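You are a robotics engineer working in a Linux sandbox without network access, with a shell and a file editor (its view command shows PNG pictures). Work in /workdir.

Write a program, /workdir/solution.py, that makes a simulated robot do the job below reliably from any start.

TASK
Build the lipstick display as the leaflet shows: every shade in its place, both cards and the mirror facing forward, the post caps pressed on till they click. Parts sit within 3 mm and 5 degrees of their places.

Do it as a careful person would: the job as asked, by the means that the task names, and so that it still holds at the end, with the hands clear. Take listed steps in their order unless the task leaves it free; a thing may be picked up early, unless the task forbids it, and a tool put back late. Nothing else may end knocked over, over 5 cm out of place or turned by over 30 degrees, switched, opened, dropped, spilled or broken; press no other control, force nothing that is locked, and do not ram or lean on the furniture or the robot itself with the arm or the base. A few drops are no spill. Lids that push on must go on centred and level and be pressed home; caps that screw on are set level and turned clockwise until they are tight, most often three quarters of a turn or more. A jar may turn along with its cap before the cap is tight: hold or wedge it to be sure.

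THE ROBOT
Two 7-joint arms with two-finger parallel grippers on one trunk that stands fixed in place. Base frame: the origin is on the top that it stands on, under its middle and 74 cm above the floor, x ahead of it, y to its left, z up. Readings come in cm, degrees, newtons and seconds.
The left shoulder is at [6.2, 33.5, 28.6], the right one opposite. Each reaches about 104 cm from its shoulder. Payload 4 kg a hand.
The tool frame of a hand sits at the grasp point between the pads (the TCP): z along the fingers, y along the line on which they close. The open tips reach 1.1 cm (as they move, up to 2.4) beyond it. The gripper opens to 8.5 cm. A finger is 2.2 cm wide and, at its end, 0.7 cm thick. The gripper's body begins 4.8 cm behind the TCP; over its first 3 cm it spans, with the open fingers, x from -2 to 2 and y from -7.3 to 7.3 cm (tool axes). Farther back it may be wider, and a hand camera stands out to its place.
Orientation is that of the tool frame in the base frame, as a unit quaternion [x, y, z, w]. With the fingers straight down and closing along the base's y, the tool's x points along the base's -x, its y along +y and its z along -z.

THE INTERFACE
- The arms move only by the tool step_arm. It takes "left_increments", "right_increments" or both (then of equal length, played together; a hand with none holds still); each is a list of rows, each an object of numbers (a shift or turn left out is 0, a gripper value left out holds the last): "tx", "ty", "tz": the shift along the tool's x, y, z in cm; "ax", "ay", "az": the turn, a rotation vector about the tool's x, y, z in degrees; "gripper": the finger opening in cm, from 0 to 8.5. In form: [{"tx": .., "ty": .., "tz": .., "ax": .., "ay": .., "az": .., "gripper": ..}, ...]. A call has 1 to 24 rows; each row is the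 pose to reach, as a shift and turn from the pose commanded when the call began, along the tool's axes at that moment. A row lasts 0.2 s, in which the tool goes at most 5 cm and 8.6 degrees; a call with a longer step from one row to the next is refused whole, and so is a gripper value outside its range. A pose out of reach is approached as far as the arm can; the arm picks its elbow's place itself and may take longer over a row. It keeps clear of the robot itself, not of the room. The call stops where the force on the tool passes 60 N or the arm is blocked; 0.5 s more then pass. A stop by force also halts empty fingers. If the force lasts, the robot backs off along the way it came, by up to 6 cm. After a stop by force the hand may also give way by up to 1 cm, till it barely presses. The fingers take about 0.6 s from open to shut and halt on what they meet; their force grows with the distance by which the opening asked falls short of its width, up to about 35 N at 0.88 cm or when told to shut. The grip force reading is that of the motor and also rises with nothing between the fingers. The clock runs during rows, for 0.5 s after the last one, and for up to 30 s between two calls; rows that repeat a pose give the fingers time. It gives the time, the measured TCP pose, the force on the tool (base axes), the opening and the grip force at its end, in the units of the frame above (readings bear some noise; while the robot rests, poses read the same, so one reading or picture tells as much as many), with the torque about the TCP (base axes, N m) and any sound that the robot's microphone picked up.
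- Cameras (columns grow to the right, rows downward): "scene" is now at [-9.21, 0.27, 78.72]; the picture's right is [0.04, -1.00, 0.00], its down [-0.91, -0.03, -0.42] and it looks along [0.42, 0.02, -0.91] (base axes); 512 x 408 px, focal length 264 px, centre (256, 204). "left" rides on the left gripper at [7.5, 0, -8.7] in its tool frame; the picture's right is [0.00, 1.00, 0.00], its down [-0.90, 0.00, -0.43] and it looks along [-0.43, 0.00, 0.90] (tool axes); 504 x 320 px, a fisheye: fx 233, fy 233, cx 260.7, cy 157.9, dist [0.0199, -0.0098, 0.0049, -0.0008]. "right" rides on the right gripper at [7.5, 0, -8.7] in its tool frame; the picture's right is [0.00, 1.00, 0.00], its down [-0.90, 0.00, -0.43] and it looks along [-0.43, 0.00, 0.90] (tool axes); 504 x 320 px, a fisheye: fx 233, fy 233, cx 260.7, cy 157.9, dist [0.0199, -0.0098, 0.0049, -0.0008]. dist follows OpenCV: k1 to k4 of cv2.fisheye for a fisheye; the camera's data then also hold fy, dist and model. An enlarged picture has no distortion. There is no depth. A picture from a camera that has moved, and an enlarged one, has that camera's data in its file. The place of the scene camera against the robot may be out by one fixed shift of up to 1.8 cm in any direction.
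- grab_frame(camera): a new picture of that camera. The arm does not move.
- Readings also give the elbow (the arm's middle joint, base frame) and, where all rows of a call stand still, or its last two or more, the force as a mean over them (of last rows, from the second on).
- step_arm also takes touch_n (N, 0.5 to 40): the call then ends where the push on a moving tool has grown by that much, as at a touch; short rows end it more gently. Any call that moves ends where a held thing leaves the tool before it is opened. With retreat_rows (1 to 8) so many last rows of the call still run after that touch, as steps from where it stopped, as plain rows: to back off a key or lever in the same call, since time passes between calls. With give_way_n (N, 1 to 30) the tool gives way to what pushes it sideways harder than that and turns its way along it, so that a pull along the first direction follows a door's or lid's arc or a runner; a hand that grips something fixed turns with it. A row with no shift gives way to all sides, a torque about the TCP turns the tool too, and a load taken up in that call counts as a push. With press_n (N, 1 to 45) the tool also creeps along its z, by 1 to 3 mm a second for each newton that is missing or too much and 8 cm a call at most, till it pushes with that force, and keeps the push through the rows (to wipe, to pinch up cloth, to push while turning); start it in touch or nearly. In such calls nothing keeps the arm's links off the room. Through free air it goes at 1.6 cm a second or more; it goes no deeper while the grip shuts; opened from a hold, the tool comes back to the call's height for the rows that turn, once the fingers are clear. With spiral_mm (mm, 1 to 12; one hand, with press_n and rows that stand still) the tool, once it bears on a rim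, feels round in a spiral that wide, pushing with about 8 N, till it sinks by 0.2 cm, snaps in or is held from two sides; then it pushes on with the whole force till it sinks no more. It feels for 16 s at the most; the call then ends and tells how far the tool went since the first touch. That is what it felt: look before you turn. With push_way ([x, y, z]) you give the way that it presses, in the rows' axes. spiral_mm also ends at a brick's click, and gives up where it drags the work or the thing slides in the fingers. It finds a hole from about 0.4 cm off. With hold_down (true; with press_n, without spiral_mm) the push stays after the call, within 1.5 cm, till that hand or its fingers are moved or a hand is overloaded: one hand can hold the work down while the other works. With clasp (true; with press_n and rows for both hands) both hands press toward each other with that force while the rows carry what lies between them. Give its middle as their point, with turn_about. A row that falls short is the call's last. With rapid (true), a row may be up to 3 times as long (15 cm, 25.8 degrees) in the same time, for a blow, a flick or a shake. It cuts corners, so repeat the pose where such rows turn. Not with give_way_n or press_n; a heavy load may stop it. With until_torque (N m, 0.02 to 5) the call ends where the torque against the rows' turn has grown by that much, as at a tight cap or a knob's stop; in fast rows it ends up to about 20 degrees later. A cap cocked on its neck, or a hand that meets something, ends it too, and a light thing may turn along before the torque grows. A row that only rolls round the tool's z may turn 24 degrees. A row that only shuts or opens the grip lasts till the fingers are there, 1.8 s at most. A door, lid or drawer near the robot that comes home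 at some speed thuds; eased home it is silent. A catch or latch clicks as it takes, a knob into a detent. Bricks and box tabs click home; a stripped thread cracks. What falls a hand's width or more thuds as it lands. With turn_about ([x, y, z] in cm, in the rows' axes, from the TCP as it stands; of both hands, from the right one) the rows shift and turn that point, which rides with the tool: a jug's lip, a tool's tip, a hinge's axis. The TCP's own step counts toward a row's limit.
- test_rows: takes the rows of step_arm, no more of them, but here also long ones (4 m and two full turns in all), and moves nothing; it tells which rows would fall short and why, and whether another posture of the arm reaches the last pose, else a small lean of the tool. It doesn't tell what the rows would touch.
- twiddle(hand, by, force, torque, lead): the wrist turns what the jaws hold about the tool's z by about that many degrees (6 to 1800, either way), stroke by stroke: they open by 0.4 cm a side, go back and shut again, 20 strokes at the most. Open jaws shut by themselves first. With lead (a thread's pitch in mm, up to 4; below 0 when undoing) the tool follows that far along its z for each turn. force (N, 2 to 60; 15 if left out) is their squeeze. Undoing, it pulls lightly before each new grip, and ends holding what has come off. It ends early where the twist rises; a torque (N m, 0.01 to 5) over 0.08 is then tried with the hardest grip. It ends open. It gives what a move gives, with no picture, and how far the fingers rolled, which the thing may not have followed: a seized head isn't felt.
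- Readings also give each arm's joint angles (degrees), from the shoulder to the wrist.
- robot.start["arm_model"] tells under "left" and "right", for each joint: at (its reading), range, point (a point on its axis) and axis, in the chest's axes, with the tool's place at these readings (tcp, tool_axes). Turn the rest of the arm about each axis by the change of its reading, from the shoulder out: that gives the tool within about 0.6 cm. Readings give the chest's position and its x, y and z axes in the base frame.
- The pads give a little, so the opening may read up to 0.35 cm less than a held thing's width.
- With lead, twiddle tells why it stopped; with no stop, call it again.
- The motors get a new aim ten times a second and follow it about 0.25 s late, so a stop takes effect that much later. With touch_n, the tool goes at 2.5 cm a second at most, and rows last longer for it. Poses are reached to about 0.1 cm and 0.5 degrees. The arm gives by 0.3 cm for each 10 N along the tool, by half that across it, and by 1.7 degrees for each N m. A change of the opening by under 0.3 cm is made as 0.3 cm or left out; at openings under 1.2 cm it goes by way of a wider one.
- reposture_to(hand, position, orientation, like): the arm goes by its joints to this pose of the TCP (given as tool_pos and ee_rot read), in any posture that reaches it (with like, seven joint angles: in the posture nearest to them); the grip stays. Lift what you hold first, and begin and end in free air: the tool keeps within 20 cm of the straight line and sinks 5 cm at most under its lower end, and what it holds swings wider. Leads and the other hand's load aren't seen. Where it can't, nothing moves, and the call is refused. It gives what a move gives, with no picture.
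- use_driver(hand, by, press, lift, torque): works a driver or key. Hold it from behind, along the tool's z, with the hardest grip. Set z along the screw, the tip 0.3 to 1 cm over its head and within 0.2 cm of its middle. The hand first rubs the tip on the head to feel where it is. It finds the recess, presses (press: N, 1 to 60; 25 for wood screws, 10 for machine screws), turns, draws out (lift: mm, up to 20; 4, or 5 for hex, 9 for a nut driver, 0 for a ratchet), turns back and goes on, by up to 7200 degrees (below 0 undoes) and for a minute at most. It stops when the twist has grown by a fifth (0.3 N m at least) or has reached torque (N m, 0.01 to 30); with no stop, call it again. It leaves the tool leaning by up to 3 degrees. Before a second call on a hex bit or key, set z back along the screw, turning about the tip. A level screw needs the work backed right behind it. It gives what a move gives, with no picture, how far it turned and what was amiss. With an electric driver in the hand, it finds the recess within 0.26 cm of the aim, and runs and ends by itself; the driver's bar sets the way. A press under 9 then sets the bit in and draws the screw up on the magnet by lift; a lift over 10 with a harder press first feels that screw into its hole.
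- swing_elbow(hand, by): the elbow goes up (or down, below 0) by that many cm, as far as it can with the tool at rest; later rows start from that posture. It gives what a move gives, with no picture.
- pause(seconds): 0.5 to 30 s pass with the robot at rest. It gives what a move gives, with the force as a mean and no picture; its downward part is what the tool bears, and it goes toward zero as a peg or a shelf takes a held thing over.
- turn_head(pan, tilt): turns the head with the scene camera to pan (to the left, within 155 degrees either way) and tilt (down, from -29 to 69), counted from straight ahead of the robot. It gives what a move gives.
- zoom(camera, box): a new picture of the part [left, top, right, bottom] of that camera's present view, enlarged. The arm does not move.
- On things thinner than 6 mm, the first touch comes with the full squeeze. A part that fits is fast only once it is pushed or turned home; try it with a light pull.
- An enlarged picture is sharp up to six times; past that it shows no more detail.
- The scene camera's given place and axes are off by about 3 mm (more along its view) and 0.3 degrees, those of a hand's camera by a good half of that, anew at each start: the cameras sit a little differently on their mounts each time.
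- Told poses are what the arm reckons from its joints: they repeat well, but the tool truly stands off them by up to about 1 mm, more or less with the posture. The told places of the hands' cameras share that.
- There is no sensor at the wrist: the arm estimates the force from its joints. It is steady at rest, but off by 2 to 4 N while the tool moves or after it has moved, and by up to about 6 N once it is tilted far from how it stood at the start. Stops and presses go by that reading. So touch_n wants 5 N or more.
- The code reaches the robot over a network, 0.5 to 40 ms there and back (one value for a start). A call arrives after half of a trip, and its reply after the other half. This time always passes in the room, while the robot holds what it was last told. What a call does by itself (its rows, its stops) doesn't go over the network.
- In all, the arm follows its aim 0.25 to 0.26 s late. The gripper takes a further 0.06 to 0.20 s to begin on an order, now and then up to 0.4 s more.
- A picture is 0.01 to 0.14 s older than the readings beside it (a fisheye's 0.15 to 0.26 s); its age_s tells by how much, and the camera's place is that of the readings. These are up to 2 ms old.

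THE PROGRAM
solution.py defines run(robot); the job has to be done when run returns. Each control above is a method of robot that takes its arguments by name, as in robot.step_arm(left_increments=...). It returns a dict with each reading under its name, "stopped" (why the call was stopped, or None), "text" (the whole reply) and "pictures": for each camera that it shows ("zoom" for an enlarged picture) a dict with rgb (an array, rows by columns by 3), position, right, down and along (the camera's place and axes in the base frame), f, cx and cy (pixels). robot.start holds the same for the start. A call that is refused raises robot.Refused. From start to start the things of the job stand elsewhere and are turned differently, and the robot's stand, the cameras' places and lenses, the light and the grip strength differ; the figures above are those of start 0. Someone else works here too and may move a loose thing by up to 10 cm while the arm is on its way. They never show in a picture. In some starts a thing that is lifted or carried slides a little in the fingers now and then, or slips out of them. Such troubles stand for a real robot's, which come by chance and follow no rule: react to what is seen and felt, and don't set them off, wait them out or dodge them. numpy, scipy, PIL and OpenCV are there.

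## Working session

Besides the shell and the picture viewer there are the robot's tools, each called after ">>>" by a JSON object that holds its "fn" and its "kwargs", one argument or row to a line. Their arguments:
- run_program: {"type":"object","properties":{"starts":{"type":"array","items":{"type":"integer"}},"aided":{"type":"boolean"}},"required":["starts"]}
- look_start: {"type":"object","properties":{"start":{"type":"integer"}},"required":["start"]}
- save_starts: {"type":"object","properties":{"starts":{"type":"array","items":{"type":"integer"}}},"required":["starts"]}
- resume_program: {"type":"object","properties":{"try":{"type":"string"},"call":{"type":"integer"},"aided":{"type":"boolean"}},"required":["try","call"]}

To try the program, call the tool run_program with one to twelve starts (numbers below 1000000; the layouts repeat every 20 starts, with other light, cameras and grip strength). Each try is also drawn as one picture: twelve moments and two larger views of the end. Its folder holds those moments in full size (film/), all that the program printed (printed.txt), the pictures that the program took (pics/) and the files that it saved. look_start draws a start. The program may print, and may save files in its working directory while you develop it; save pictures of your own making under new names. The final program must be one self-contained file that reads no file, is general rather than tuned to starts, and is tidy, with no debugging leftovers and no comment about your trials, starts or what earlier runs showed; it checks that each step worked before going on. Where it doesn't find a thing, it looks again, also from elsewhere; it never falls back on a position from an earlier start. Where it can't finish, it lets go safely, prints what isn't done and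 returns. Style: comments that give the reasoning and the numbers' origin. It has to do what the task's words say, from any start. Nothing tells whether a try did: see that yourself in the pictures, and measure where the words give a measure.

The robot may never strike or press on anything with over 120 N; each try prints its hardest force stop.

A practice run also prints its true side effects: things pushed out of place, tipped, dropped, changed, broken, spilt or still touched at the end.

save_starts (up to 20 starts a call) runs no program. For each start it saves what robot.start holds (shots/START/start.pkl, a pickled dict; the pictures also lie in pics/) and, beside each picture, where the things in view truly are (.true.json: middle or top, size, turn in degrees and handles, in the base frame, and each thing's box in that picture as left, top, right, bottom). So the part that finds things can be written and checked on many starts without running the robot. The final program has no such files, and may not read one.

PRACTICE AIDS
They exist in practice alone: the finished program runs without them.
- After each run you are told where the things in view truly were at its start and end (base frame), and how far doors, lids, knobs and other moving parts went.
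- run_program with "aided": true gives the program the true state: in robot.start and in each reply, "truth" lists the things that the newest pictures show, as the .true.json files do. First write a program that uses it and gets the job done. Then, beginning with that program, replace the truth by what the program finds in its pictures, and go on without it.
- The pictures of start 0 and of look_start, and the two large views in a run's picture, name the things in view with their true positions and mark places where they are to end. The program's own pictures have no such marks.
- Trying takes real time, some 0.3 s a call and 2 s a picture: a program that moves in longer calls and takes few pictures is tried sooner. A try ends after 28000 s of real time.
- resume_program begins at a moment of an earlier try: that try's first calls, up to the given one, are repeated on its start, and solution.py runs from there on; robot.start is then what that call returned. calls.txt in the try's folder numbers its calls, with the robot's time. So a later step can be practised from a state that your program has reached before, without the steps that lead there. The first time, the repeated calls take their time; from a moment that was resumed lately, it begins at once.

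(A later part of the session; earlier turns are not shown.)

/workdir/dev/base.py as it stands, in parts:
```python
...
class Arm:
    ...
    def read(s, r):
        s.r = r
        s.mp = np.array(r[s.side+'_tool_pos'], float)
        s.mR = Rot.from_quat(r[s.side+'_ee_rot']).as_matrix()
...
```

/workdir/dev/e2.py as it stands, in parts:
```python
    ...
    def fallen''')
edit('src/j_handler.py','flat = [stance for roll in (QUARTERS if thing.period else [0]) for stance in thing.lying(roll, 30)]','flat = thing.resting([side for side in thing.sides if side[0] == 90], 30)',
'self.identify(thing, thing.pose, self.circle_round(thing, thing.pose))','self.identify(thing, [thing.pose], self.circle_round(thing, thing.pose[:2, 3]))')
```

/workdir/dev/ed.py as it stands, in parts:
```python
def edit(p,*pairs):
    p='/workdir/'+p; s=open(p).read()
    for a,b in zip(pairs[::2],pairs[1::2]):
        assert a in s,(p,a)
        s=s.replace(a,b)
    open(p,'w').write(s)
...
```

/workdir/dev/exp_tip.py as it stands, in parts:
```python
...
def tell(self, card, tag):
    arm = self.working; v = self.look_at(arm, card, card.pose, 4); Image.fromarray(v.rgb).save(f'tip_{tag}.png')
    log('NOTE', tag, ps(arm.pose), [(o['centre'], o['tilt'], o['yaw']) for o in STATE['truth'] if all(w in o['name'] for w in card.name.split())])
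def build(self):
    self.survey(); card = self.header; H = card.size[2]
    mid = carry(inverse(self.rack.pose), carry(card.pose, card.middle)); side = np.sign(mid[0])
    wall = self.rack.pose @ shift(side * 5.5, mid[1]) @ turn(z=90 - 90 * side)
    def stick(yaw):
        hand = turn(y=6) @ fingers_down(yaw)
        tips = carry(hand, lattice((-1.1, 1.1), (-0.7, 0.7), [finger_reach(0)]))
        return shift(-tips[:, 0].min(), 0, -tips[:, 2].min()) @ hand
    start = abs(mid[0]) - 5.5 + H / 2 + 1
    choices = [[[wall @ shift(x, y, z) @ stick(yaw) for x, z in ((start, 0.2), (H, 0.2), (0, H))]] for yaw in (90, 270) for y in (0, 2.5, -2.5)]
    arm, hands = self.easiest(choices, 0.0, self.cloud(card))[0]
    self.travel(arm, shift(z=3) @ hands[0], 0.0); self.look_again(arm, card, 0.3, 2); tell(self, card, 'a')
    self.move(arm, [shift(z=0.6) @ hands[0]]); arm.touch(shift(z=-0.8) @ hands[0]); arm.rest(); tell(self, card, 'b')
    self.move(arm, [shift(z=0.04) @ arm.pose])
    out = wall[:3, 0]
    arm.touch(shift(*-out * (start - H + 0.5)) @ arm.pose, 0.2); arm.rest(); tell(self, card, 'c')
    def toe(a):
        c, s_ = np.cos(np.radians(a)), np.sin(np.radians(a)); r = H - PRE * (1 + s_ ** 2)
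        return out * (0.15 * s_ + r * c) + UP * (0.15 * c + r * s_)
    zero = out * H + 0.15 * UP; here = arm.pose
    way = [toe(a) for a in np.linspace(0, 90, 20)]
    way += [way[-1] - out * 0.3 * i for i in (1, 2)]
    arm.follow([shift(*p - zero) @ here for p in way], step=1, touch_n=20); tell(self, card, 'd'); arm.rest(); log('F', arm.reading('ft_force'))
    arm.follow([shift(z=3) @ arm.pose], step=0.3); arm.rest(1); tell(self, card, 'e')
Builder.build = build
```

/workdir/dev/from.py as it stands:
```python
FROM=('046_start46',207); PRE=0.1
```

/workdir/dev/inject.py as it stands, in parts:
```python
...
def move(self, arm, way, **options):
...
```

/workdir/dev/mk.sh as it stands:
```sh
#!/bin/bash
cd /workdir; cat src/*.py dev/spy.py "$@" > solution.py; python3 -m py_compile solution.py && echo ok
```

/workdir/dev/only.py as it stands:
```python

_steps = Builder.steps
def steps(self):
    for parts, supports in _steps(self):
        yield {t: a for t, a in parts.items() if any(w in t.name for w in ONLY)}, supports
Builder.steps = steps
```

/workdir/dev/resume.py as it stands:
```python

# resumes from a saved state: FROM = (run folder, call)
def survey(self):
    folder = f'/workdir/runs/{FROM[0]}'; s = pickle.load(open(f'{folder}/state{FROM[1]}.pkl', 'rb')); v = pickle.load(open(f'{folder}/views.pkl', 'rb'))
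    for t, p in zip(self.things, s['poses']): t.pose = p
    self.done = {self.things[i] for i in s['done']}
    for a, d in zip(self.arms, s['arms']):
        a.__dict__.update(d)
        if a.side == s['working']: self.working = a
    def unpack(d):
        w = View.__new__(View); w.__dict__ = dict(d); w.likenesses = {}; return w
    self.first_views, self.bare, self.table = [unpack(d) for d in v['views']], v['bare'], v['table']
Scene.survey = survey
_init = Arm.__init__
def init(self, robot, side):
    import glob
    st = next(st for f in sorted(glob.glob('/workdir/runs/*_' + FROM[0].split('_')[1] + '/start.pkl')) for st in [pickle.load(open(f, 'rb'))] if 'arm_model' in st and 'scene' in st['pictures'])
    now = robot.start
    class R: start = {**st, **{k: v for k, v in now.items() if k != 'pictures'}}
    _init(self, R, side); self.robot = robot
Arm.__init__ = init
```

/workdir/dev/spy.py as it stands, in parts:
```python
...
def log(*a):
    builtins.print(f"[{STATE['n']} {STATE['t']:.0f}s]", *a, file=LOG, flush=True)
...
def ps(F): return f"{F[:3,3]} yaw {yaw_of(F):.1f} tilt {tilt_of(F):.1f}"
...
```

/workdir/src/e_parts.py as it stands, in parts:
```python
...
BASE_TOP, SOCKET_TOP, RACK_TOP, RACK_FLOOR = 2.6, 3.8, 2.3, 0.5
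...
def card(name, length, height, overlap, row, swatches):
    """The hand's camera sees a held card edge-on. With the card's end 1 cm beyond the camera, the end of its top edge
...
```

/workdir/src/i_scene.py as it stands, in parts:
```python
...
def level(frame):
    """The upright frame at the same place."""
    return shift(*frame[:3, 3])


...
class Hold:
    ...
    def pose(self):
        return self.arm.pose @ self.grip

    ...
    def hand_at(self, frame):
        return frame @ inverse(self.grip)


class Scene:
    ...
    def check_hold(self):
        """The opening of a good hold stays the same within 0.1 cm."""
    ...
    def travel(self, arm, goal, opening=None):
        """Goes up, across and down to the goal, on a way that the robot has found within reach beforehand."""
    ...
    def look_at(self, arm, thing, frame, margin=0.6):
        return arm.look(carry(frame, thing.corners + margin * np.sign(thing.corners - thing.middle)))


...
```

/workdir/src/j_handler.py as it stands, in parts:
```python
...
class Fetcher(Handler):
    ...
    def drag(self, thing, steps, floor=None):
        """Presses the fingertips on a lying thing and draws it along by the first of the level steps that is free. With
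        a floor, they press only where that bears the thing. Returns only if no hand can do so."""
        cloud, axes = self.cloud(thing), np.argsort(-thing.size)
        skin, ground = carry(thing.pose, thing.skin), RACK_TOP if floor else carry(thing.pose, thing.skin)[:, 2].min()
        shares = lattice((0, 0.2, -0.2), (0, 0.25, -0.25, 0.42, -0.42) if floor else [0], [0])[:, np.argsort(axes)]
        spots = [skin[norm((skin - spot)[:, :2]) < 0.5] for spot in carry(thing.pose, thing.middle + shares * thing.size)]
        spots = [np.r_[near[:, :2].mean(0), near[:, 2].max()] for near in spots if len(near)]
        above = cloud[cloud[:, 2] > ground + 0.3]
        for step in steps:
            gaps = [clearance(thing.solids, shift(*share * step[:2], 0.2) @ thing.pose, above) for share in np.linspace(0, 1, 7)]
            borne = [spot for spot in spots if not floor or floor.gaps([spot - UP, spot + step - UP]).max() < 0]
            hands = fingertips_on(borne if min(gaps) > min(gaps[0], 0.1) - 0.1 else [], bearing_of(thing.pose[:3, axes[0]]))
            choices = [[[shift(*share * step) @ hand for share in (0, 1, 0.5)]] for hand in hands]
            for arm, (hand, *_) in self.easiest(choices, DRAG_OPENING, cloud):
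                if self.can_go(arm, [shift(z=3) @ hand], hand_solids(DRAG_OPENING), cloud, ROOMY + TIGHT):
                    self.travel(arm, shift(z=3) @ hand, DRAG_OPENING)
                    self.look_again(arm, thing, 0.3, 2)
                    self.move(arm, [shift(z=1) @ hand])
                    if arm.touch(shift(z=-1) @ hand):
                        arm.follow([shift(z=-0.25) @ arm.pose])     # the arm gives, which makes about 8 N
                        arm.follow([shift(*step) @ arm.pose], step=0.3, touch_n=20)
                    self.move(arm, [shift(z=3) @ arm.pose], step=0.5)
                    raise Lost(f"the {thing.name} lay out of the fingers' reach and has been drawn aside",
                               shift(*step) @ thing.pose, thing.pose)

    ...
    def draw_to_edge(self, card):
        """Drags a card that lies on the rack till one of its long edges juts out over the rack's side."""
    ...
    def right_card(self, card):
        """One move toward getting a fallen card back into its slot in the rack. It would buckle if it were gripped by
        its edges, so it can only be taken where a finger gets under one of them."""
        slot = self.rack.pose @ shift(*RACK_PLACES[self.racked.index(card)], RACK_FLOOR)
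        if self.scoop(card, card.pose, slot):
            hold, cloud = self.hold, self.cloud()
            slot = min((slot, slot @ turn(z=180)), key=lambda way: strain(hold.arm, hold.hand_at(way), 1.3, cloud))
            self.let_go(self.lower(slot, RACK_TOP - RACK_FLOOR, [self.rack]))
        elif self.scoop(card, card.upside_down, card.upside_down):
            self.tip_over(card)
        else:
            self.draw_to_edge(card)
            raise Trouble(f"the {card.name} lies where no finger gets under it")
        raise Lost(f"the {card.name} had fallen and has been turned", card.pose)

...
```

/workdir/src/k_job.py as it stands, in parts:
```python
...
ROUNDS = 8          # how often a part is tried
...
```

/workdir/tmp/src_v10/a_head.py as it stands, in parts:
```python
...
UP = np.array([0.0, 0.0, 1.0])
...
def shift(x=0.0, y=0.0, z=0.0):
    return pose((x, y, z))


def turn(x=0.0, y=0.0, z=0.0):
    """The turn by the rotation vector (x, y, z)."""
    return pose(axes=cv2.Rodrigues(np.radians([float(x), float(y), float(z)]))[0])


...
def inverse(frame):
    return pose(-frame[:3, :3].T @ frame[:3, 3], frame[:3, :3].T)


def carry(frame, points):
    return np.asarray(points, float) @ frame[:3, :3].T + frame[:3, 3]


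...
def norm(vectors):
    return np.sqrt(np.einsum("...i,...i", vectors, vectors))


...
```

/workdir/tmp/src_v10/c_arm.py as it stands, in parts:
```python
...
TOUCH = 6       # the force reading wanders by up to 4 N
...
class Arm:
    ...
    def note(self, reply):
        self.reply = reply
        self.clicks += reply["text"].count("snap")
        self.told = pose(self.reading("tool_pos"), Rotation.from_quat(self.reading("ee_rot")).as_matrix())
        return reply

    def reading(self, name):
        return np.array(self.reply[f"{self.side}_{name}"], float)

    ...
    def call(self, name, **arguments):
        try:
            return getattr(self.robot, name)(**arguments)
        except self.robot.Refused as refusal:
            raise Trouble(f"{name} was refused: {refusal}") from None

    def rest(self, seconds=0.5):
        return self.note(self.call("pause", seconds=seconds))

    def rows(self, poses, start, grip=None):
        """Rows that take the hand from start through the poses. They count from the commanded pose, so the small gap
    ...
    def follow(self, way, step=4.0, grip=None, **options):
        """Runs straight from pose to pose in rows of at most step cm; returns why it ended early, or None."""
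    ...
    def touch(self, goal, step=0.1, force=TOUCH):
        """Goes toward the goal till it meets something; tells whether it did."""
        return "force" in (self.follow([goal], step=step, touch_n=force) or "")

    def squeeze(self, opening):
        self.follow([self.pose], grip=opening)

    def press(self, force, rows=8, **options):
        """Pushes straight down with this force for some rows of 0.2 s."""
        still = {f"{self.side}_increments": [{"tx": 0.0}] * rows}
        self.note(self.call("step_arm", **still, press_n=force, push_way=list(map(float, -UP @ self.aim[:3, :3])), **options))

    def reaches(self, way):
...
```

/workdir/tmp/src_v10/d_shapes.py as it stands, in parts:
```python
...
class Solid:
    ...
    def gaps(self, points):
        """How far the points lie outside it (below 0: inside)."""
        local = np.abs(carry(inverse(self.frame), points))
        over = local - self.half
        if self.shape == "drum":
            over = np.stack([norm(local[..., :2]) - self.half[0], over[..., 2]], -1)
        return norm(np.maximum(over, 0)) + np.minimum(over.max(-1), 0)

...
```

```bash
cd /workdir; python3 - <<'E'
s=open('dev/exp_tip.py').read()
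a=s.index("    self.travel(arm, shift(z=3) @ hands[0]"); b=s.index("Builder.build = build")
s=s[:a]+"""    out = wall[:3, 0]
    def tilt(): return [o['tilt'] for o in STATE['truth'] if all(w in o['name'] for w in card.name.split())][0]
    for PRE, UPBY in TRIES:
        self.travel(arm, shift(z=3) @ hands[0], 0.0)
        self.move(arm, [shift(z=0.6) @ hands[0]]); arm.touch(shift(z=-0.8) @ hands[0]); arm.rest()
        self.move(arm, [shift(z=UPBY) @ arm.pose]); f0 = arm.reading('ft_force')
        arm.touch(shift(*-out * (start - H + 0.5)) @ arm.pose, 0.2); arm.rest()
        def toe(a):
            c, s_ = np.cos(np.radians(a)), np.sin(np.radians(a)); r = H - PRE * (1 + s_ ** 2)
            return out * (0.15 * s_ + r * c) + UP * (0.15 * c + r * s_)
        zero = out * H + 0.15 * UP; here = arm.pose; log('TRY', PRE, UPBY, ps(here))
        for a in (0, 8, 16, 24, 32, 45, 60, 75, 90):
            arm.follow([shift(*toe(a) - zero) @ here], step=0.3); v = self.look_at(arm, card, card.pose, 4)
            d = arm.pose[:3, 3] - here[:3, 3] + zero
            log(' ', a, 'true', 90 - tilt(), 'toe r', round(norm(d[::2]), 2), 'angle', round(np.degrees(np.arctan2(d[2], d[0])), 1), 'F', arm.reading('ft_force') - f0)
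            if abs(90 - tilt() - a) > 10: break
        else:
            arm.follow([shift(*-out * 0.6) @ arm.pose], step=0.2); tell(self, card, 'd')
            arm.follow([shift(z=3) @ arm.pose], step=0.3); arm.rest(1); tell(self, card, 'e'); return
"""+s[b:]
open('dev/exp_tip.py','w').write(s)
E
echo "FROM=('046_start46',207); TRIES=[(0.05,0.04),(0.15,0.04),(0.15,0.0),(0.25,0.04)]" > dev/from.py; dev/mk.sh dev/from.py dev/resume.py dev/exp_tip.py
```

```text
ok
```

>>> {"fn": "resume_program", "kwargs": {
  "try": "046_start46",
  "call": 562,
  "aided": true
}}

```text
start 46: the program ran to its end; ended at 669 s after 89 calls; force stops 0; side effects: none; picture: runs/050_start46/film.png
truly, at the start (base frame, cm): grooved post middle [37.0, 40.0, 8.9], turned -90.0 degrees; grooved post middle [37.0, 34.0, 8.9], turned -90.0 degrees; header card middle [41.3, 31.5, 4.0], turned -90.0 degrees; shade strip middle [32.7, 31.5, 2.4], turned -90.0 degrees; round mirror middle [37.0, 24.5, 6.6], turned -90.0 degrees; gloss riser middle [16.9, 49.0, 2.2], turned -5.0 degrees; wand pot middle [10.1, 6.7, 3.4], turned 119.0 degrees; red tester lipstick middle [40.4, -7.8, 3.6], turned 140.0 degrees; orange tester lipstick middle [14.8, -4.2, 3.6], turned 10.0 degrees; pink tester lipstick middle [16.5, -32.5, 3.6], turned 102.0 degrees; purple tester lipstick middle [30.2, -44.8, 3.6], turned -60.0 degrees; beige tester lipstick middle [22.5, -44.8, 3.6], turned -169.0 degrees; brown tester lipstick middle [14.8, -15.1, 3.6], turned 57.0 degrees; pink tester gloss middle [27.3, -32.3, 3.9], turned -75.0 degrees; orange tester gloss middle [39.6, -36.8, 3.9], turned -104.0 degrees; red tester gloss middle [32.8, -26.1, 3.9], turned -122.0 degrees
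truly, at the end (base frame, cm): grooved post middle [34.2, 10.5, 9.2], turned -90.0 degrees; grooved post middle [34.2, -12.5, 9.2], turned 90.0 degrees; header card middle [47.0, 28.8, 0.2], turned -89.0 degrees; shade strip middle [32.7, 31.5, 2.4], turned -90.0 degrees; round mirror middle [37.0, 24.5, 6.6], turned -90.0 degrees; gloss riser middle [16.9, 49.0, 2.2], turned -5.0 degrees; red tester lipstick middle [40.4, -7.8, 3.6], turned 140.0 degrees; orange tester lipstick middle [14.8, -4.2, 3.6], turned 10.0 degrees; pink tester lipstick middle [16.5, -32.5, 3.6], turned 102.0 degrees; purple tester lipstick middle [30.2, -44.8, 3.6], turned -60.0 degrees; beige tester lipstick middle [22.5, -44.8, 3.6], turned -169.0 degrees; brown tester lipstick middle [14.8, -15.1, 3.6], turned 57.0 degrees; pink tester gloss middle [27.3, -32.3, 3.9], turned -75.0 degrees; orange tester gloss middle [39.6, -36.8, 3.9], turned -104.0 degrees; red tester gloss middle [32.8, -26.1, 3.9], turned -122.0 degrees; purple tester gloss middle [39.8, -23.3, 3.9], turned -119.0 degrees
Not done: mirror, header card, shade strip, gloss riser, pink gloss, orange gloss, red gloss, purple gloss, red lipstick, orange lipstick, pink lipstick, purple lipstick, beige lipstick, brown lipstick, wand pot, post cap, post cap.
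```

```bash
cd /workdir; cut -c1-160 $(ls -d runs/* | tail -1)/log.txt | sed 's/  */ /g'
```

```text
[8 592s] step l 14 {'touch_n': 6} pos [52.33 26.64 2.44] F [1.2 0.6 2.2] [-0.12 0.29 0.08] w 0.0 30.4 | stopped in row 10 (left hand): TOUCH 
[11 597s] step l 13 {'touch_n': 6} pos [50.31 26.65 2.6 ] F [3.2 1.4 0.6] [-0.24 0.28 0.05] w 0.0 30.2 | stopped in row 13 (left hand): TOUCH 
[12 598s] TRY 0.05 0.04 [50.31 26.77 2.66] yaw 89.9 tilt 174.3
[14 599s] 0 true 1 toe r 7.0 angle 1.9 F [ 3. -0.5 -0.6]
[16 600s] 8 true 0 toe r 6.85 angle 8.2 F [ 1.8 -0.1 -1.1]
[18 601s] 16 true 0 toe r 7.08 angle 17.3 F [ 0. -0.4 -2.2]
[21 603s] step l 1 {} pos [52.32 26.71 11.77] F [1.4 1. 1.5] [-0.38 0.22 0.07] w 0.0 30.4 | 
[26 610s] step l 14 {'touch_n': 6} pos [52.27 26.68 2.43] F [1.4 2. 2.5] [-0.33 0.4 0.11] w 0.0 30.1 | stopped in row 11 (left hand): TOUCH 
[29 615s] step l 13 {'touch_n': 6} pos [50.31 26.67 2.45] F [3.6 0.3 0.1] [-0.01 0.3 -0.05] w 0.0 30.0 | stopped in row 13 (left hand): TOUCH 
[30 616s] TRY 0.15 0.04 [50.3 26.77 2.63] yaw 89.9 tilt 174.4
[32 616s] 0 true 1 toe r 6.96 angle 2.1 F [ 4.6 -0.9 0.1]
[34 618s] 8 true 8 toe r 6.97 angle 9.4 F [ 4.5 -0.7 -1.5]
[36 619s] 16 true 0 toe r 6.68 angle 16.7 F [ 0.2 -0.7 -2.3]
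[39 620s] step l 1 {} pos [52.34 26.66 11.73] F [0.7 0.4 1.4] [-0.26 0.04 -0.06] w 0.0 30.1 | 
[44 627s] step l 14 {'touch_n': 6} pos [52.32 26.71 2.46] F [1.8 1.9 1.6] [-0.34 0.3 0.17] w 0.0 30.4 | stopped in row 11 (left hand): TOUCH 
[47 632s] step l 13 {'touch_n': 6} pos [50.28 26.74 2.51] F [4.1 1.4 0.8] [-0.26 0.26 0.03] w 0.0 30.1 | stopped in row 13 (left hand): TOUCH 
[48 633s] TRY 0.15 0.0 [50.29 26.86 2.67] yaw 90.0 tilt 173.9
[50 634s] 0 true 1 toe r 6.97 angle 1.5 F [ 4.2 -0.4 0.3]
[52 635s] 8 true 8 toe r 6.98 angle 9.2 F [ 4.7 -1.1 -0.4]
[54 637s] 16 true 0 toe r 6.67 angle 17.0 F [-0.7 -0.5 -0.7]
[57 638s] step l 1 {} pos [52.26 26.66 11.77] F [0.7 0.1 0.6] [-0.14 0.13 -0.07] w 0.0 30.0 | 
[62 645s] step l 15 {'touch_n': 6} pos [52.29 26.68 2.45] F [1.6 1.3 3. ] [-0.26 0.36 0.06] w 0.0 30.1 | stopped in row 11 (left hand): TOUCH 
[65 650s] step l 13 {'touch_n': 6} pos [50.31 26.71 2.47] F [4.2 1.2 0.7] [-0.24 0.42 0.06] w 0.0 30.5 | stopped in row 13 (left hand): TOUCH 
[66 651s] TRY 0.25 0.04 [50.27 26.81 2.64] yaw 89.6 tilt 174.1
[68 652s] 0 true 0 toe r 6.99 angle 1.8 F [ 5.3 0.1 -2.1]
[70 653s] 8 true 8 toe r 6.99 angle 9.5 F [ 6.4 -1.3 -0.9]
[72 654s] 16 true 17 toe r 6.9 angle 17.9 F [ 8.7 -1.2 -0.5]
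[74 656s] 24 true 25 toe r 6.97 angle 25.3 F [ 9.7 -1. 1.8]
[76 657s] 32 true 34 toe r 6.97 angle 33.0 F [10.8 -3.3 3.6]
[78 658s] 45 true 47 toe r 6.84 angle 45.8 F [10. 0.2 6. ]
[80 660s] 60 true 65 toe r 6.62 angle 61.5 F [6.2 0.6 9. ]
[82 662s] 75 true 78 toe r 6.49 angle 75.3 F [ 3.8 -0.4 10. ]
[84 663s] 90 true 89 toe r 6.44 angle 87.9 F [3.6 0.3 8.5]
[86 664s] NOTE d [42.54 26.84 8.71] yaw 89.3 tilt 173.6 [([42.4, 28.8, 3.4], 15, -90.0)]
[89 669s] NOTE e [42.61 26.73 11.49] yaw 89.3 tilt 173.7 [([47.0, 28.8, 0.2], 90, -89.0)]
[89 669s] PRINT Not done: mirror, header card, shade strip, gloss riser, pink gloss, orange gloss, red gloss, purple gloss, red lipstick, orange lipstick, pink 
[89 669s] cpu 1 MB 130
```

```bash
cd /workdir/dev; rm exp_tip.py; cat > e_tmp.py <<'E'
from ed import *
edit('src/c_arm.py','''    def press(self, force, rows=8, **options):
        """Pushes straight down with this force for some rows of 0.2 s."""
        still = {f"{self.side}_increments": [{"tx": 0.0}] * rows}
        self.note(self.call("step_arm", **still, press_n=force, push_way=list(map(float, -UP @ self.aim[:3, :3])), **options))
''','''    def press(self, force, step=(0, 0, 0)):
        """Pushes straight down with this force for 1.6 s or more, while it shifts by the step at 1 cm/s."""
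        way = [shift(*np.multiply(step, (i + 1) / 8)) @ self.pose for i in range(8)]
        self.follow(way, step=0.2, press_n=force, push_way=(-UP @ self.aim[:3, :3]).tolist())
''')
edit('src/j_handler.py','''                        arm.follow([shift(z=-0.25) @ arm.pose])     # the arm gives, which makes about 8 N
                        arm.follow([shift(*step) @ arm.pose], step=0.3, touch_n=20)
''','''                        arm.press(TOUCH, step)
''','floor.gaps([spot - UP, spot + step - UP]).max() < 0','floor.gaps(np.r_[(spot + step)[:2], 1]) < -0.5',
'''        else:
            self.draw_to_edge(card)
''','''        else:
            if carry(card.pose, card.corners)[:, 2].max() > RACK_TOP:
                self.draw_to_edge(card)
''')
E
python3 e_tmp.py; cat > inject_card.py <<'E'

# lets a card fall from a given offset to its slot, once
DROPPED = set(); _travel2 = Scene.travel
def travel(self, arm, goal, *a):
    h = self.hold
    if h and h.thing.name in DROPS and h.thing not in DROPPED:
        DROPPED.add(h.thing); dx, dy, z, v = DROPS[h.thing.name]
        arm.follow([shift(z=z - h.pose[2, 3]) @ arm.pose]); arm.follow([shift(dx, dy + 3 * v) @ arm.pose], step=1.0)
        start = arm.pose; rows = arm.rows([shift(y=-v * s) @ start for s in range(1, 9)], start)
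        for r in rows[2:]: r['gripper'] = 1.25
        arm.note(arm.call('step_arm', **{arm.side + '_increments': rows})); arm.aim = arm.pose; arm.rest(1); arm.squeeze(0)
        log('NOTE dropped', h.thing.name, ps(h.pose)); self.check_hold()
    _travel2(self, arm, goal, *a)
Scene.travel = travel
E
cd ..; cat > dev/from.py <<'E'
FROM=('035_start46',355)
ONLY=('header',); DROPS={'header card':(0.8,-5,20,1.0)}
E
dev/mk.sh dev/from.py dev/resume.py dev/only.py dev/inject_card.py
```

```text
ok
```

>>> {"fn": "resume_program", "kwargs": {
  "try": "035_start46",
  "call": 355,
  "aided": true
}}

```text
start 46: the program ran to its end; ended at 779 s after 391 calls; force stops 0; side effects: none; picture: runs/051_start46/film.png
truly, at the start (base frame, cm): grooved post middle [37.0, 40.0, 8.9], turned -90.0 degrees; grooved post middle [37.0, 34.0, 8.9], turned -90.0 degrees; header card middle [41.3, 31.5, 4.0], turned -90.0 degrees; shade strip middle [32.7, 31.5, 2.4], turned -90.0 degrees; round mirror middle [37.0, 24.5, 6.6], turned -90.0 degrees; gloss riser middle [16.9, 49.0, 2.2], turned -5.0 degrees; wand pot middle [10.1, 6.7, 3.4], turned 119.0 degrees; red tester lipstick middle [40.4, -7.8, 3.6], turned 140.0 degrees; orange tester lipstick middle [14.8, -4.2, 3.6], turned 10.0 degrees; pink tester lipstick middle [16.5, -32.5, 3.6], turned 102.0 degrees; purple tester lipstick middle [30.2, -44.8, 3.6], turned -60.0 degrees; beige tester lipstick middle [22.5, -44.8, 3.6], turned -169.0 degrees; brown tester lipstick middle [14.8, -15.1, 3.6], turned 57.0 degrees; pink tester gloss middle [27.3, -32.3, 3.9], turned -75.0 degrees; orange tester gloss middle [39.6, -36.8, 3.9], turned -104.0 degrees; red tester gloss middle [32.8, -26.1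, 3.9], turned -122.0 degrees
truly, at the end (base frame, cm): grooved post middle [34.2, 10.5, 9.2], turned -90.0 degrees; grooved post middle [34.2, -12.5, 9.2], turned 90.0 degrees; header card middle [46.6, 26.8, 0.2], turned -89.0 degrees; shade strip middle [32.7, 31.5, 2.4], turned -90.0 degrees; gloss riser middle [16.9, 49.0, 2.2], turned -5.0 degrees; red tester lipstick middle [40.4, -7.8, 3.6], turned 140.0 degrees; orange tester lipstick middle [14.8, -4.2, 3.6], turned 10.0 degrees; pink tester lipstick middle [16.5, -32.5, 3.6], turned 102.0 degrees; purple tester lipstick middle [30.2, -44.8, 3.6], turned -60.0 degrees; beige tester lipstick middle [22.5, -44.8, 3.6], turned -169.0 degrees; brown tester lipstick middle [14.8, -15.1, 3.6], turned 57.0 degrees; pink tester gloss middle [27.3, -32.3, 3.9], turned -75.0 degrees; orange tester gloss middle [39.6, -36.8, 3.9], turned -104.0 degrees; red tester gloss middle [32.8, -26.1, 3.9], turned -122.0 degrees; purple tester gloss middle [39.8, -23.3, 3.9], turned -119.0 degrees; post cap middle [14.5, 14.8, 1.1], turned -32.0 degrees
Not done: mirror, header card, shade strip, gloss riser, pink gloss, orange gloss, red gloss, purple gloss, red lipstick, orange lipstick, pink lipstick, purple lipstick, beige lipstick, brown lipstick, wand pot, post cap, post cap.
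```

```bash
cd /workdir; grep -v "reposture\|REGARD" $(ls -d runs/* | tail -1)/log.txt | sed 's/  */ /g' | cut -c1-190 | uniq | head -70 | tail -62
```

```text
[0 0s] ATTEMPT header card
[0 0s] PLAN header card [41.18 31.56 0.5 ] yaw -0.1 tilt 0.0 -> left pick yaw -90 to [34. -1. 10.] 0 put yaw -90 lean 0 cost 2.2
[11 395s] fit#0 look_again header card d [ 0. -0.15 0. ] [0. 0. 0.3] q 0.82 TRUE gap [-0.03 -0.06 0. ] tilt 0 yaw -90.0
[13 398s] step l 13 {'touch_n': 8} pos [41.37 33.84 5.79] F [1.3 0.5 0.9] [-0.05 0.28 0.02] w 2.32 0.0 | 
[15 400s] fit#1 look_again header card d [ 0. -0.02 0. ] [ 0. 0. -0.3] q 0.93 TRUE gap [-0.05 -0.06 0. ] tilt 0 yaw -90.0
[17 401s] step l 1 {} pos [41.35 33.85 5.81] F [ 0.5 -0.4 1.2] [0.07 0.24 0.05] w 0.28 36.5 | 
[19 402s] fit#2 take header card d [ 0.02 -0.01 0. ] [0. 0. 0.] q 0.93 TRUE gap [-0.05 -0.08 0. ] tilt 0 yaw -90.0
[23 409s] step l 8 {} pos [42.04 23.81 25.24] F [1. 2.1 0.8] [-0.46 0.33 -0.02] w 1.28 0.1 | heard: thud HEARD
[25 411s] step l 1 {} pos [42.12 23.82 25.22] F [1.3 2.1 0.4] [-0.5 0.32 -0.01] w 0.0 33.5 | 
[25 411s] NOTE dropped header card [42.12 21.57 19.9 ] yaw -0.1 tilt 0.4
[26 413s] PRINT Trouble: the header card has slipped out of the fingers.
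[26 413s] CIRCLE header card [42.12 21.57]
[50 429s] IDENT#0 header card 3 1 [42.12 21.57 0. ] yaw -0.1 tilt 0.4 -> False
[172 538s] CIRCLE header card [46.74 25.63]
[204 578s] IDENT#1 header card 3 10 [43.29 27.56 2.76] yaw 1.2 tilt 112.0 -> [43.06 26.78 1.26] yaw 1.0 tilt 100.2 TRUE gap [ 0.09 -0.04 -0.44] tilt 90 yaw -89.0
[204 578s] FIND header card [43.06 26.78 1.26] yaw 1.0 tilt 100.2 TRUE gap [ 0.09 -0.04 -0.44] tilt 90 yaw -89.0 [([46.6, 26.8, 0.2], 90)]
[204 578s] CIRCLE post cap [50.1 30.45]
[228 613s] IDENT#2 post cap 3 1 [50.1 30.45 0. ] yaw -0.0 tilt 0.0 -> False
[351 723s] CIRCLE post cap [52.9 29.72]
[384 767s] IDENT#3 post cap 3 10 [53.5 30.32 0. ] yaw -0.0 tilt 0.0 -> [53.49 30.31 -0.01] yaw -0.0 tilt 4.1 TRUE gap [-38.91 -15.51 0.01] tilt 0 yaw -32.0
[384 767s] FIND post cap [53.49 30.31 -0.01] yaw -0.0 tilt 4.1 TRUE gap [-38.91 -15.51 0.01] tilt 0 yaw -32.0 [([14.5, 14.8, 1.1], 0)]
[384 767s] ATTEMPT header card
[384 767s] PRINT Trouble: the header card lies where no finger gets under it.
[384 767s] ATTEMPT header card
[384 767s] PRINT Trouble: the header card lies where no finger gets under it.
[384 767s] ATTEMPT header card
[384 767s] PRINT Trouble: the header card lies where no finger gets under it.
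[384 767s] ATTEMPT header card
[384 767s] PRINT Trouble: the header card lies where no finger gets under it.
[384 767s] ATTEMPT header card
[384 767s] PRINT Trouble: the header card lies where no finger gets under it.
[384 767s] ATTEMPT header card
[384 767s] PRINT Trouble: the header card lies where no finger gets under it.
[384 767s] ATTEMPT header card
[384 767s] PRINT Trouble: the header card lies where no finger gets under it.
[384 767s] ATTEMPT header card
[384 767s] PRINT Trouble: the header card lies where no finger gets under it.
[384 767s] ATTEMPT header card
[384 767s] PRINT Trouble: the header card lies where no finger gets under it.
[384 767s] ATTEMPT header card
[384 767s] PRINT Trouble: the header card lies where no finger gets under it.
[384 767s] ATTEMPT header card
[384 767s] PRINT Trouble: the header card lies where no finger gets under it.
[384 767s] ATTEMPT header card
[384 767s] PRINT Trouble: the header card lies where no finger gets under it.
[384 767s] ATTEMPT header card
[384 767s] PRINT Trouble: the header card lies where no finger gets under it.
[384 767s] ATTEMPT header card
[384 767s] PRINT Trouble: the header card lies where no finger gets under it.
[384 767s] ATTEMPT header card
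[384 767s] PRINT Trouble: the header card lies where no finger gets under it.
[391 779s] PRINT Not done: mirror, header card, shade strip, gloss riser, pink gloss, orange gloss, red gloss, purple gloss, red lipstick, orange lipstick, pink lipstick, purple lipstick, be
[391 779s] cpu 32 MB 486
```

```bash
cd /workdir; cat > dev/from.py <<'E'
FROM=('035_start46',355)
ONLY=('header',); DROPS={'header card':(-1.0,0,5,0.0)}; ROUNDS=5
E
python3 - <<'E'
s=open('/workdir/dev/inject_card.py').read()
s=s.replace("arm.follow([shift(dx, dy + 3 * v) @ arm.pose], step=1.0)","arm.follow([shift(dx, dy + 3 * v) @ h.hand_at(level(h.pose) @ turn(y=LEAN) @ inverse(level(h.pose)) @ h.pose)], step=1.0)")
open('/workdir/dev/inject_card.py','w').write(s)
E
cat > dev/from.py <<'E'
FROM=('035_start46',355)
ONLY=('header',); DROPS={'header card':(-3.3,2,3.5,0.0)}; ROUNDS=5; LEAN=25
E
dev/mk.sh dev/from.py dev/resume.py dev/only.py dev/inject_card.py
cat > dev/last.sh <<'E'
#!/bin/bash
grep -v "reposture\|REGARD\|ATTEMPT" $(ls -d /workdir/runs/* | tail -1)/log.txt | sed 's/  */ /g; s/stopped in row//; s/(left hand)//; s/(right hand)//' | cut -c1-${2:-180} | uniq | tail -n +${1:-1} | head -${3:-60}
E
chmod +x dev/last.sh
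```

```text
ok
```

>>> {"fn": "resume_program", "kwargs": {
  "try": "035_start46",
  "call": 355,
  "aided": true
}}

```text
start 46: the program ran to its end; ended at 475 s after 76 calls; force stops 0; side effects: none; picture: runs/052_start46/film.png
truly, at the start (base frame, cm): grooved post middle [37.0, 40.0, 8.9], turned -90.0 degrees; grooved post middle [37.0, 34.0, 8.9], turned -90.0 degrees; header card middle [41.3, 31.5, 4.0], turned -90.0 degrees; shade strip middle [32.7, 31.5, 2.4], turned -90.0 degrees; round mirror middle [37.0, 24.5, 6.6], turned -90.0 degrees; gloss riser middle [16.9, 49.0, 2.2], turned -5.0 degrees; wand pot middle [10.1, 6.7, 3.4], turned 119.0 degrees; red tester lipstick middle [40.4, -7.8, 3.6], turned 140.0 degrees; orange tester lipstick middle [14.8, -4.2, 3.6], turned 10.0 degrees; pink tester lipstick middle [16.5, -32.5, 3.6], turned 102.0 degrees; purple tester lipstick middle [30.2, -44.8, 3.6], turned -60.0 degrees; beige tester lipstick middle [22.5, -44.8, 3.6], turned -169.0 degrees; brown tester lipstick middle [14.8, -15.1, 3.6], turned 57.0 degrees; pink tester gloss middle [27.3, -32.3, 3.9], turned -75.0 degrees; orange tester gloss middle [39.6, -36.8, 3.9], turned -104.0 degrees; red tester gloss middle [32.8, -26.1, 3.9], turned -122.0 degrees
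truly, at the end (base frame, cm): grooved post middle [34.2, 10.5, 9.2], turned -90.0 degrees; grooved post middle [34.2, -12.5, 9.2], turned 90.0 degrees; header card middle [34.2, -1.0, 13.1], turned -90.0 degrees; shade strip middle [32.7, 31.5, 2.4], turned -90.0 degrees; gloss riser middle [16.9, 49.0, 2.2], turned -5.0 degrees; red tester lipstick middle [40.4, -7.8, 3.6], turned 140.0 degrees; orange tester lipstick middle [14.8, -4.2, 3.6], turned 10.0 degrees; pink tester lipstick middle [16.5, -32.5, 3.6], turned 102.0 degrees; purple tester lipstick middle [30.2, -44.8, 3.6], turned -60.0 degrees; beige tester lipstick middle [22.5, -44.8, 3.6], turned -169.0 degrees; brown tester lipstick middle [14.8, -15.1, 3.6], turned 57.0 degrees; pink tester gloss middle [27.3, -32.3, 3.9], turned -75.0 degrees; orange tester gloss middle [39.6, -36.8, 3.9], turned -104.0 degrees; red tester gloss middle [32.8, -26.1, 3.9], turned -122.0 degrees; purple tester gloss middle [39.8, -23.3, 3.9], turned -119.0 degrees; post cap middle [14.5, 14.8, 1.1], turned -32.0 degrees
Not done: mirror, shade strip, gloss riser, pink gloss, orange gloss, red gloss, purple gloss, red lipstick, orange lipstick, pink lipstick, purple lipstick, beige lipstick, brown lipstick, wand pot, post cap, post cap.
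```

```bash
cd /workdir; dev/last.sh 7
```

```text
[25 410s] step l 1 {} pos [40.35 35.88 8.25] F [2.6 0.4 1.2] [-0.12 0.28 0.06] w 0.28 37.0 | 
[25 410s] NOTE dropped header card [38.13 33.63 3.46] yaw -0.2 tilt 24.4
[33 425s] fit#3 regard/lower header card d [-0. -0.03 0. ] [0.02 0. 0.04] q 0.59 TRUE gap [ 0.05 -0.09 -1.11] tilt 0 yaw -90.0
[34 425s] fit#4 sight header card d [0.06 0.01 0. ] [ 0. 0. -0.02] q 0.81 
[36 431s] step l 24 {'touch_n': 8} pos [33.61 1.25 23.29] F [1.2 0.2 0.1] [-0.03 0.3 0.02] w 0.28 36.3 |  20 : TOUCH 
[38 432s] PRINT header card levelled at [0.08 0. 1.21] 0.0 4.0
[42 436s] step l 10 {'touch_n': 8} pos [33.52 1.25 23.25] F [2.4 0. 1.7] [0.13 0.54 0.1 ] w 0.28 37.1 |  10 : TOUCH 
[44 437s] PRINT header card levelled at [-0.02 -0.06 -0.01] 0.0 2.8
[49 440s] fit#5 regard/lower header card d [ 0. -0. 0.] [-0.17 0. -0.22] q 0.74 TRUE gap [ 0.12 -0.1 -0. ] tilt 0 yaw -90.0
[50 440s] fit#6 sight header card d [0.01 0.02 0. ] [ 0. 0. -0.17] q 0.73 
[53 446s] step l 19 {'touch_n': 6} pos [34.08 1.19 21.79] F [2.6 0.9 1.2] [-0.08 0.41 -0.04] w 0.28 37.3 | 
[55 451s] step l 24 {'touch_n': 6} pos [34.08 1.32 17.03] F [ 2.6 -0.7 2. ] [0.18 0.54 0.12] w 0.28 36.6 | 
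[56 453s] step l 8 {'touch_n': 6} pos [34.15 1.3 16.06] F [4. 0.1 2.4] [0.07 0.66 0.02] w 0.28 36.6 |  8 : TOUCH 
[58 454s] fit#7 regard/sink header card d [0. 0.01 0. ] [-0.07 -0. 0.21] q 0.91 TRUE gap [ 0.04 -0.06 0.02] tilt 0 yaw -90.0
[58 454s] PRINT header card foot at [ 0.05 0. -0.02] 0.02
[69 463s] fit#8 look_again header card d [ 0. -0.02 0. ] [0. 0. 0.29] q 0.96 TRUE gap [ 0.09 -0.06 -0. ] tilt 0 yaw -90.0
[76 475s] PRINT Not done: mirror, shade strip, gloss riser, pink gloss, orange gloss, red gloss, purple gloss, red lipstick, orange lipstick, pink lipstick, purple lipstick, beige 
[76 475s] cpu 1 MB 166
```

```bash
cd /workdir; sed -i 's/arm.rest(1); arm.squeeze(0)/arm.follow([arm.pose @ shift(z=-5)]); arm.rest(1); arm.squeeze(0)/' dev/inject_card.py; sed -i 's/(-3.3,2,3.5,0.0)/(-3.3,2,2.6,0.0)/' dev/from.py; dev/mk.sh dev/from.py dev/resume.py dev/only.py dev/inject_card.py
```

```text
ok
```

>>> {"fn": "resume_program", "kwargs": {
  "try": "035_start46",
  "call": 355,
  "aided": true
}}

```text
start 46: the program ran to its end; ended at 937 s after 557 calls; force stops 0; side effects: none; picture: runs/053_start46/film.png
truly, at the start (base frame, cm): grooved post middle [37.0, 40.0, 8.9], turned -90.0 degrees; grooved post middle [37.0, 34.0, 8.9], turned -90.0 degrees; header card middle [41.3, 31.5, 4.0], turned -90.0 degrees; shade strip middle [32.7, 31.5, 2.4], turned -90.0 degrees; round mirror middle [37.0, 24.5, 6.6], turned -90.0 degrees; gloss riser middle [16.9, 49.0, 2.2], turned -5.0 degrees; wand pot middle [10.1, 6.7, 3.4], turned 119.0 degrees; red tester lipstick middle [40.4, -7.8, 3.6], turned 140.0 degrees; orange tester lipstick middle [14.8, -4.2, 3.6], turned 10.0 degrees; pink tester lipstick middle [16.5, -32.5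, 3.6], turned 102.0 degrees; purple tester lipstick middle [30.2, -44.8, 3.6], turned -60.0 degrees; beige tester lipstick middle [22.5, -44.8, 3.6], turned -169.0 degrees; brown tester lipstick middle [14.8, -15.1, 3.6], turned 57.0 degrees; pink tester gloss middle [27.3, -32.3, 3.9], turned -75.0 degrees; orange tester gloss middle [39.6, -36.8, 3.9], turned -104.0 degrees; red tester gloss middle [32.8, -26.1, 3.9], turned -122.0 degrees
truly, at the end (base frame, cm): grooved post middle [34.2, 10.5, 9.2], turned -90.0 degrees; grooved post middle [34.2, -12.5, 9.2], turned 90.0 degrees; header card middle [42.4, 33.5, 2.5], turned -88.0 degrees; shade strip middle [32.7, 31.5, 2.4], turned -90.0 degrees; round mirror middle [37.0, 24.5, 6.6], turned -90.0 degrees; gloss riser middle [16.9, 49.0, 2.2], turned -5.0 degrees; red tester lipstick middle [40.4, -7.8, 3.6], turned 140.0 degrees; orange tester lipstick middle [14.8, -4.2, 3.6], turned 10.0 degrees; pink tester lipstick middle [16.5, -32.5, 3.6], turned 102.0 degrees; purple tester lipstick middle [30.2, -44.8, 3.6], turned -60.0 degrees; beige tester lipstick middle [22.5, -44.8, 3.6], turned -169.0 degrees; brown tester lipstick middle [14.8, -15.1, 3.6], turned 57.0 degrees; pink tester gloss middle [27.3, -32.3, 3.9], turned -75.0 degrees; orange tester gloss middle [39.6, -36.8, 3.9], turned -104.0 degrees; red tester gloss middle [32.8, -26.1, 3.9], turned -122.0 degrees; purple tester gloss middle [39.8, -23.3, 3.9], turned -119.0 degrees
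Not done: mirror, header card, shade strip, gloss riser, pink gloss, orange gloss, red gloss, purple gloss, red lipstick, orange lipstick, pink lipstick, purple lipstick, beige lipstick, brown lipstick, wand pot, post cap, post cap.
```

```bash
cd /workdir; dev/last.sh 7
```

```text
[26 411s] step l 1 {} pos [42.48 35.84 11.85] F [ 2.5 -0.1 1.7] [ 0.01 0.38 -0.01] w 0.0 33.9 | 
[26 411s] NOTE dropped header card [40.21 33.61 7.05] yaw -0.2 tilt 24.7
[27 413s] PRINT Trouble: the header card has slipped out of the fingers.
[28 414s] CIRCLE header card [41.35 31.56]
[52 434s] IDENT#0 header card 3 1 [41.35 31.56 0.5 ] yaw -0.1 tilt 0.0 -> False
[174 542s] CIRCLE header card [46.19 33.65]
[207 584s] IDENT#1 header card 3 10 [42.14 32.69 2.76] yaw -0.8 tilt 112.0 -> [42.12 33.35 2.59] yaw -0.1 tilt 111.0 TRUE gap [ 0.11 -0.05 0.07] tilt 110 yaw -90.0
[207 584s] FIND header card [42.12 33.35 2.59] yaw -0.1 tilt 111.0 TRUE gap [ 0.11 -0.05 0.07] tilt 110 yaw -90.0 [([45.5, 33.3, 1.4], 110)]
[216 607s] fit#3 look_again header card d [0.01 0.15 0. ] [0. 0. 0.02] q 0.79 TRUE gap [ 0.26 -0.05 0.07] tilt 110 yaw -90.0
[218 611s] step l 20 {'touch_n': 6} pos [43.44 37.56 5.14] F [1.6 1.3 4.5] [-0.27 -0.14 0.15] w 1.28 0.1 |  13 : TOUCH 
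[219 616s] step l 24 {'press_n': 6} pos [39.48 37.54 5.2 ] F [2.8 0.4 5.5] [-0.07 0.06 0.07] w 1.28 0.0 | 
[220 619s] PRINT Trouble: the header card lay out of the fingers' reach and has been drawn aside.
[221 620s] CIRCLE header card [38.1 33.36]
[245 638s] IDENT#2 header card 3 2 [38.1 33.36 2.59] yaw -0.1 tilt 111.0 -> [38.43 33.35 2.53] yaw 1.0 tilt 110.6 TRUE gap [ 0.39 -0.01 1.2 ] tilt 90 yaw -88.0
[245 638s] FIND header card [38.43 33.35 2.53] yaw 1.0 tilt 110.6 TRUE gap [ 0.39 -0.01 1.2 ] tilt 90 yaw -88.0 [([42.1, 33.4, 2.5], 90)]
[254 647s] fit#4 look_again header card d [-0.4 -0.18 0. ] [0. 0. 1.11] q 0.63 TRUE gap [0.21 0.39 1.2 ] tilt 90 yaw -88.0
[256 651s] step l 21 {'touch_n': 6} pos [38.99 33.94 5.17] F [2.3 0.5 2.1] [ 0.02 0.48 -0.24] w 1.24 0.1 |  14 : TOUCH 
[257 653s] step l 8 {'press_n': 6} pos [38.98 33.93 5.15] F [3.8 1.1 5.6] [-0.06 0.37 -0.19] w 1.28 1.3 | 
[258 655s] PRINT Trouble: the header card lay out of the fingers' reach and has been drawn aside.
[259 656s] CIRCLE header card [38.42 32.88]
[283 673s] IDENT#3 header card 3 2 [38.42 32.88 2.53] yaw 2.1 tilt 110.6 -> [38.34 33.3 2.45] yaw 1.1 tilt 110.3 TRUE gap [0.38 0.07 1.26] tilt 90 yaw -88.0
[283 673s] FIND header card [38.34 33.3 2.45] yaw 1.1 tilt 110.3 TRUE gap [0.38 0.07 1.26] tilt 90 yaw -88.0 [([42.0, 33.4, 2.5], 90)]
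[292 682s] fit#5 look_again header card d [ 0.38 -0.19 0. ] [0. 0. 1.08] q 0.61 TRUE gap [ 0.2 -0.31 1.26] tilt 90 yaw -88.0
[294 686s] step l 21 {'touch_n': 6} pos [38.96 33.96 5.21] F [1.1 1.5 1.4] [-0.12 0.4 -0.12] w 1.24 0.0 |  13 : TOUCH 
[295 688s] step l 8 {'press_n': 6} pos [38.93 33.95 5.18] F [2.7 2.1 5. ] [-0.14 0.35 -0.11] w 1.28 1.0 | 
[296 690s] PRINT Trouble: the header card lay out of the fingers' reach and has been drawn aside.
[297 692s] CIRCLE header card [38.41 33.62]
[321 709s] IDENT#4 header card 3 2 [38.41 33.62 2.45] yaw 2.2 tilt 110.3 -> [38.29 33.27 2.38] yaw 1.2 tilt 113.3 TRUE gap [0.39 0.1 1.51] tilt 90 yaw -88.0
[321 709s] FIND header card [38.29 33.27 2.38] yaw 1.2 tilt 113.3 TRUE gap [0.39 0.1 1.51] tilt 90 yaw -88.0 [([41.9, 33.4, 2.5], 90)]
[330 718s] fit#6 look_again header card d [ 0.2 -0.18 0. ] [0. 0. 1.12] q 0.64 TRUE gap [ 0.22 -0.1 1.51] tilt 90 yaw -88.0
[332 722s] step l 20 {'touch_n': 6} pos [38.96 29.56 5.2 ] F [2.1 0.9 1.8] [-0.04 0.48 -0.13] w 1.24 0.1 |  13 : TOUCH 
[333 724s] step l 8 {'press_n': 6} pos [38.96 29.56 5.17] F [1.7 1. 5.8] [-0.08 0.43 -0.09] w 1.24 0.0 | 
[334 726s] PRINT Trouble: the header card lay out of the fingers' reach and has been drawn aside.
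[335 728s] CIRCLE header card [38.48 33.41]
[359 746s] IDENT#5 header card 3 2 [38.48 33.41 2.38] yaw 2.3 tilt 113.3 -> [38.25 33.26 2.49] yaw 2.3 tilt 113.0 TRUE gap [ 0.43 -0.04 1.37] tilt 90 yaw -88.0
[359 746s] FIND header card [38.25 33.26 2.49] yaw 2.3 tilt 113.0 TRUE gap [ 0.43 -0.04 1.37] tilt 90 yaw -88.0 [([41.9, 33.4, 2.5], 90)]
[368 754s] fit#7 look_again header card d [0.08 0. 0. ] [ 0. 0. -1.08] q 0.54 TRUE gap [ 0.44 -0.12 1.37] tilt 90 yaw -88.0
[370 759s] step l 19 {'touch_n': 6} pos [38.42 37.43 5.28] F [2.4 0.6 3.4] [-0.08 0.25 0.09] w 1.32 0.0 |  14 : TOUCH 
[371 761s] step l 8 {'press_n': 6} pos [38.5 37.46 5.27] F [2. 0.7 5.7] [-0.15 0.21 0.06] w 1.32 0.1 | 
[372 762s] PRINT Trouble: the header card lay out of the fingers' reach and has been drawn aside.
[373 764s] CIRCLE header card [38.29 33.4 ]
[397 782s] IDENT#6 header card 3 2 [38.29 33.4 2.49] yaw 1.3 tilt 113.0 -> [38.26 33.35 2.27] yaw 0.4 tilt 112.5 TRUE gap [0.51 0. 1.57] tilt 90 yaw -88.0
[397 782s] FIND header card [38.26 33.35 2.27] yaw 0.4 tilt 112.5 TRUE gap [0.51 0. 1.57] tilt 90 yaw -88.0 [([42.0, 33.4, 2.5], 90)]
[406 789s] fit#8 look_again header card d [-0.13 0.08 0. ] [0. 0. 1.06] q 0.63 TRUE gap [0.59 0.14 1.57] tilt 90 yaw -88.0
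[408 792s] step l 21 {'touch_n': 6} pos [38.62 37.57 5.27] F [1.8 0.3 2.9] [-0.21 0.2 0.02] w 1.24 0.1 |  12 : TOUCH 
[409 795s] step l 8 {'press_n': 6} pos [38.62 37.53 5.26] F [1.5 0.6 5. ] [-0.22 0.25 0.04] w 1.24 0.0 | 
[410 796s] PRINT Trouble: the header card lay out of the fingers' reach and has been drawn aside.
[411 798s] CIRCLE header card [38.2 33.15]
[435 817s] IDENT#7 header card 3 2 [38.2 33.15 2.27] yaw 1.4 tilt 112.5 -> [38.3 33.33 2.57] yaw 0.7 tilt 120.0 TRUE gap [0.67 0.11 1.68] tilt 90 yaw -88.0
[435 817s] FIND header card [38.3 33.33 2.57] yaw 0.7 tilt 120.0 TRUE gap [0.67 0.11 1.68] tilt 90 yaw -88.0 [([42.0, 33.4, 2.5], 90)]
[444 826s] fit#9 look_again header card d [-0.74 -0.16 0. ] [0. 0. 0.91] q 0.45 TRUE gap [0.5 0.85 1.68] tilt 90 yaw -88.0
[446 830s] step l 20 {'touch_n': 6} pos [38.92 33.85 5.16] F [2.4 1.3 2.2] [-0.13 0.53 -0.18] w 1.24 0.0 |  14 : TOUCH 
[447 832s] step l 8 {'press_n': 6} pos [39.01 33.85 5.15] F [1.2 0.2 6.2] [-0.16 0.49 -0.15] w 1.24 0.0 | 
[448 833s] PRINT Trouble: the header card lay out of the fingers' reach and has been drawn aside.
[449 835s] CIRCLE header card [38.65 32.54]
[473 852s] IDENT#8 header card 3 2 [38.65 32.54 2.57] yaw 1.7 tilt 120.0 -> [38.33 33.32 2.55] yaw 1.6 tilt 133.4 TRUE gap [1.13 0.05 2.36] tilt 90 yaw -88.0
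[473 852s] FIND header card [38.33 33.32 2.55] yaw 1.6 tilt 133.4 TRUE gap [1.13 0.05 2.36] tilt 90 yaw -88.0 [([42.0, 33.4, 2.5], 90)]
[482 860s] fit#10 look_again header card d [ 0.09 -0.15 0. ] [0. 0. 0.24] q 0.58 TRUE gap [ 0.98 -0.04 2.36] tilt 90 yaw -88.0
[484 864s] step l 21 {'touch_n': 6} pos [38.85 33.91 5.19] F [1.8 1.3 2.8] [ 0.14 0.37 -0.14] w 1.28 0.0 |  13 : TOUCH 
[485 866s] step l 8 {'press_n': 6} pos [39.42 33.9 5.12] F [0.9 1.1 6.3] [ 0.04 0.38 -0.15] w 1.32 0.0 | 
```

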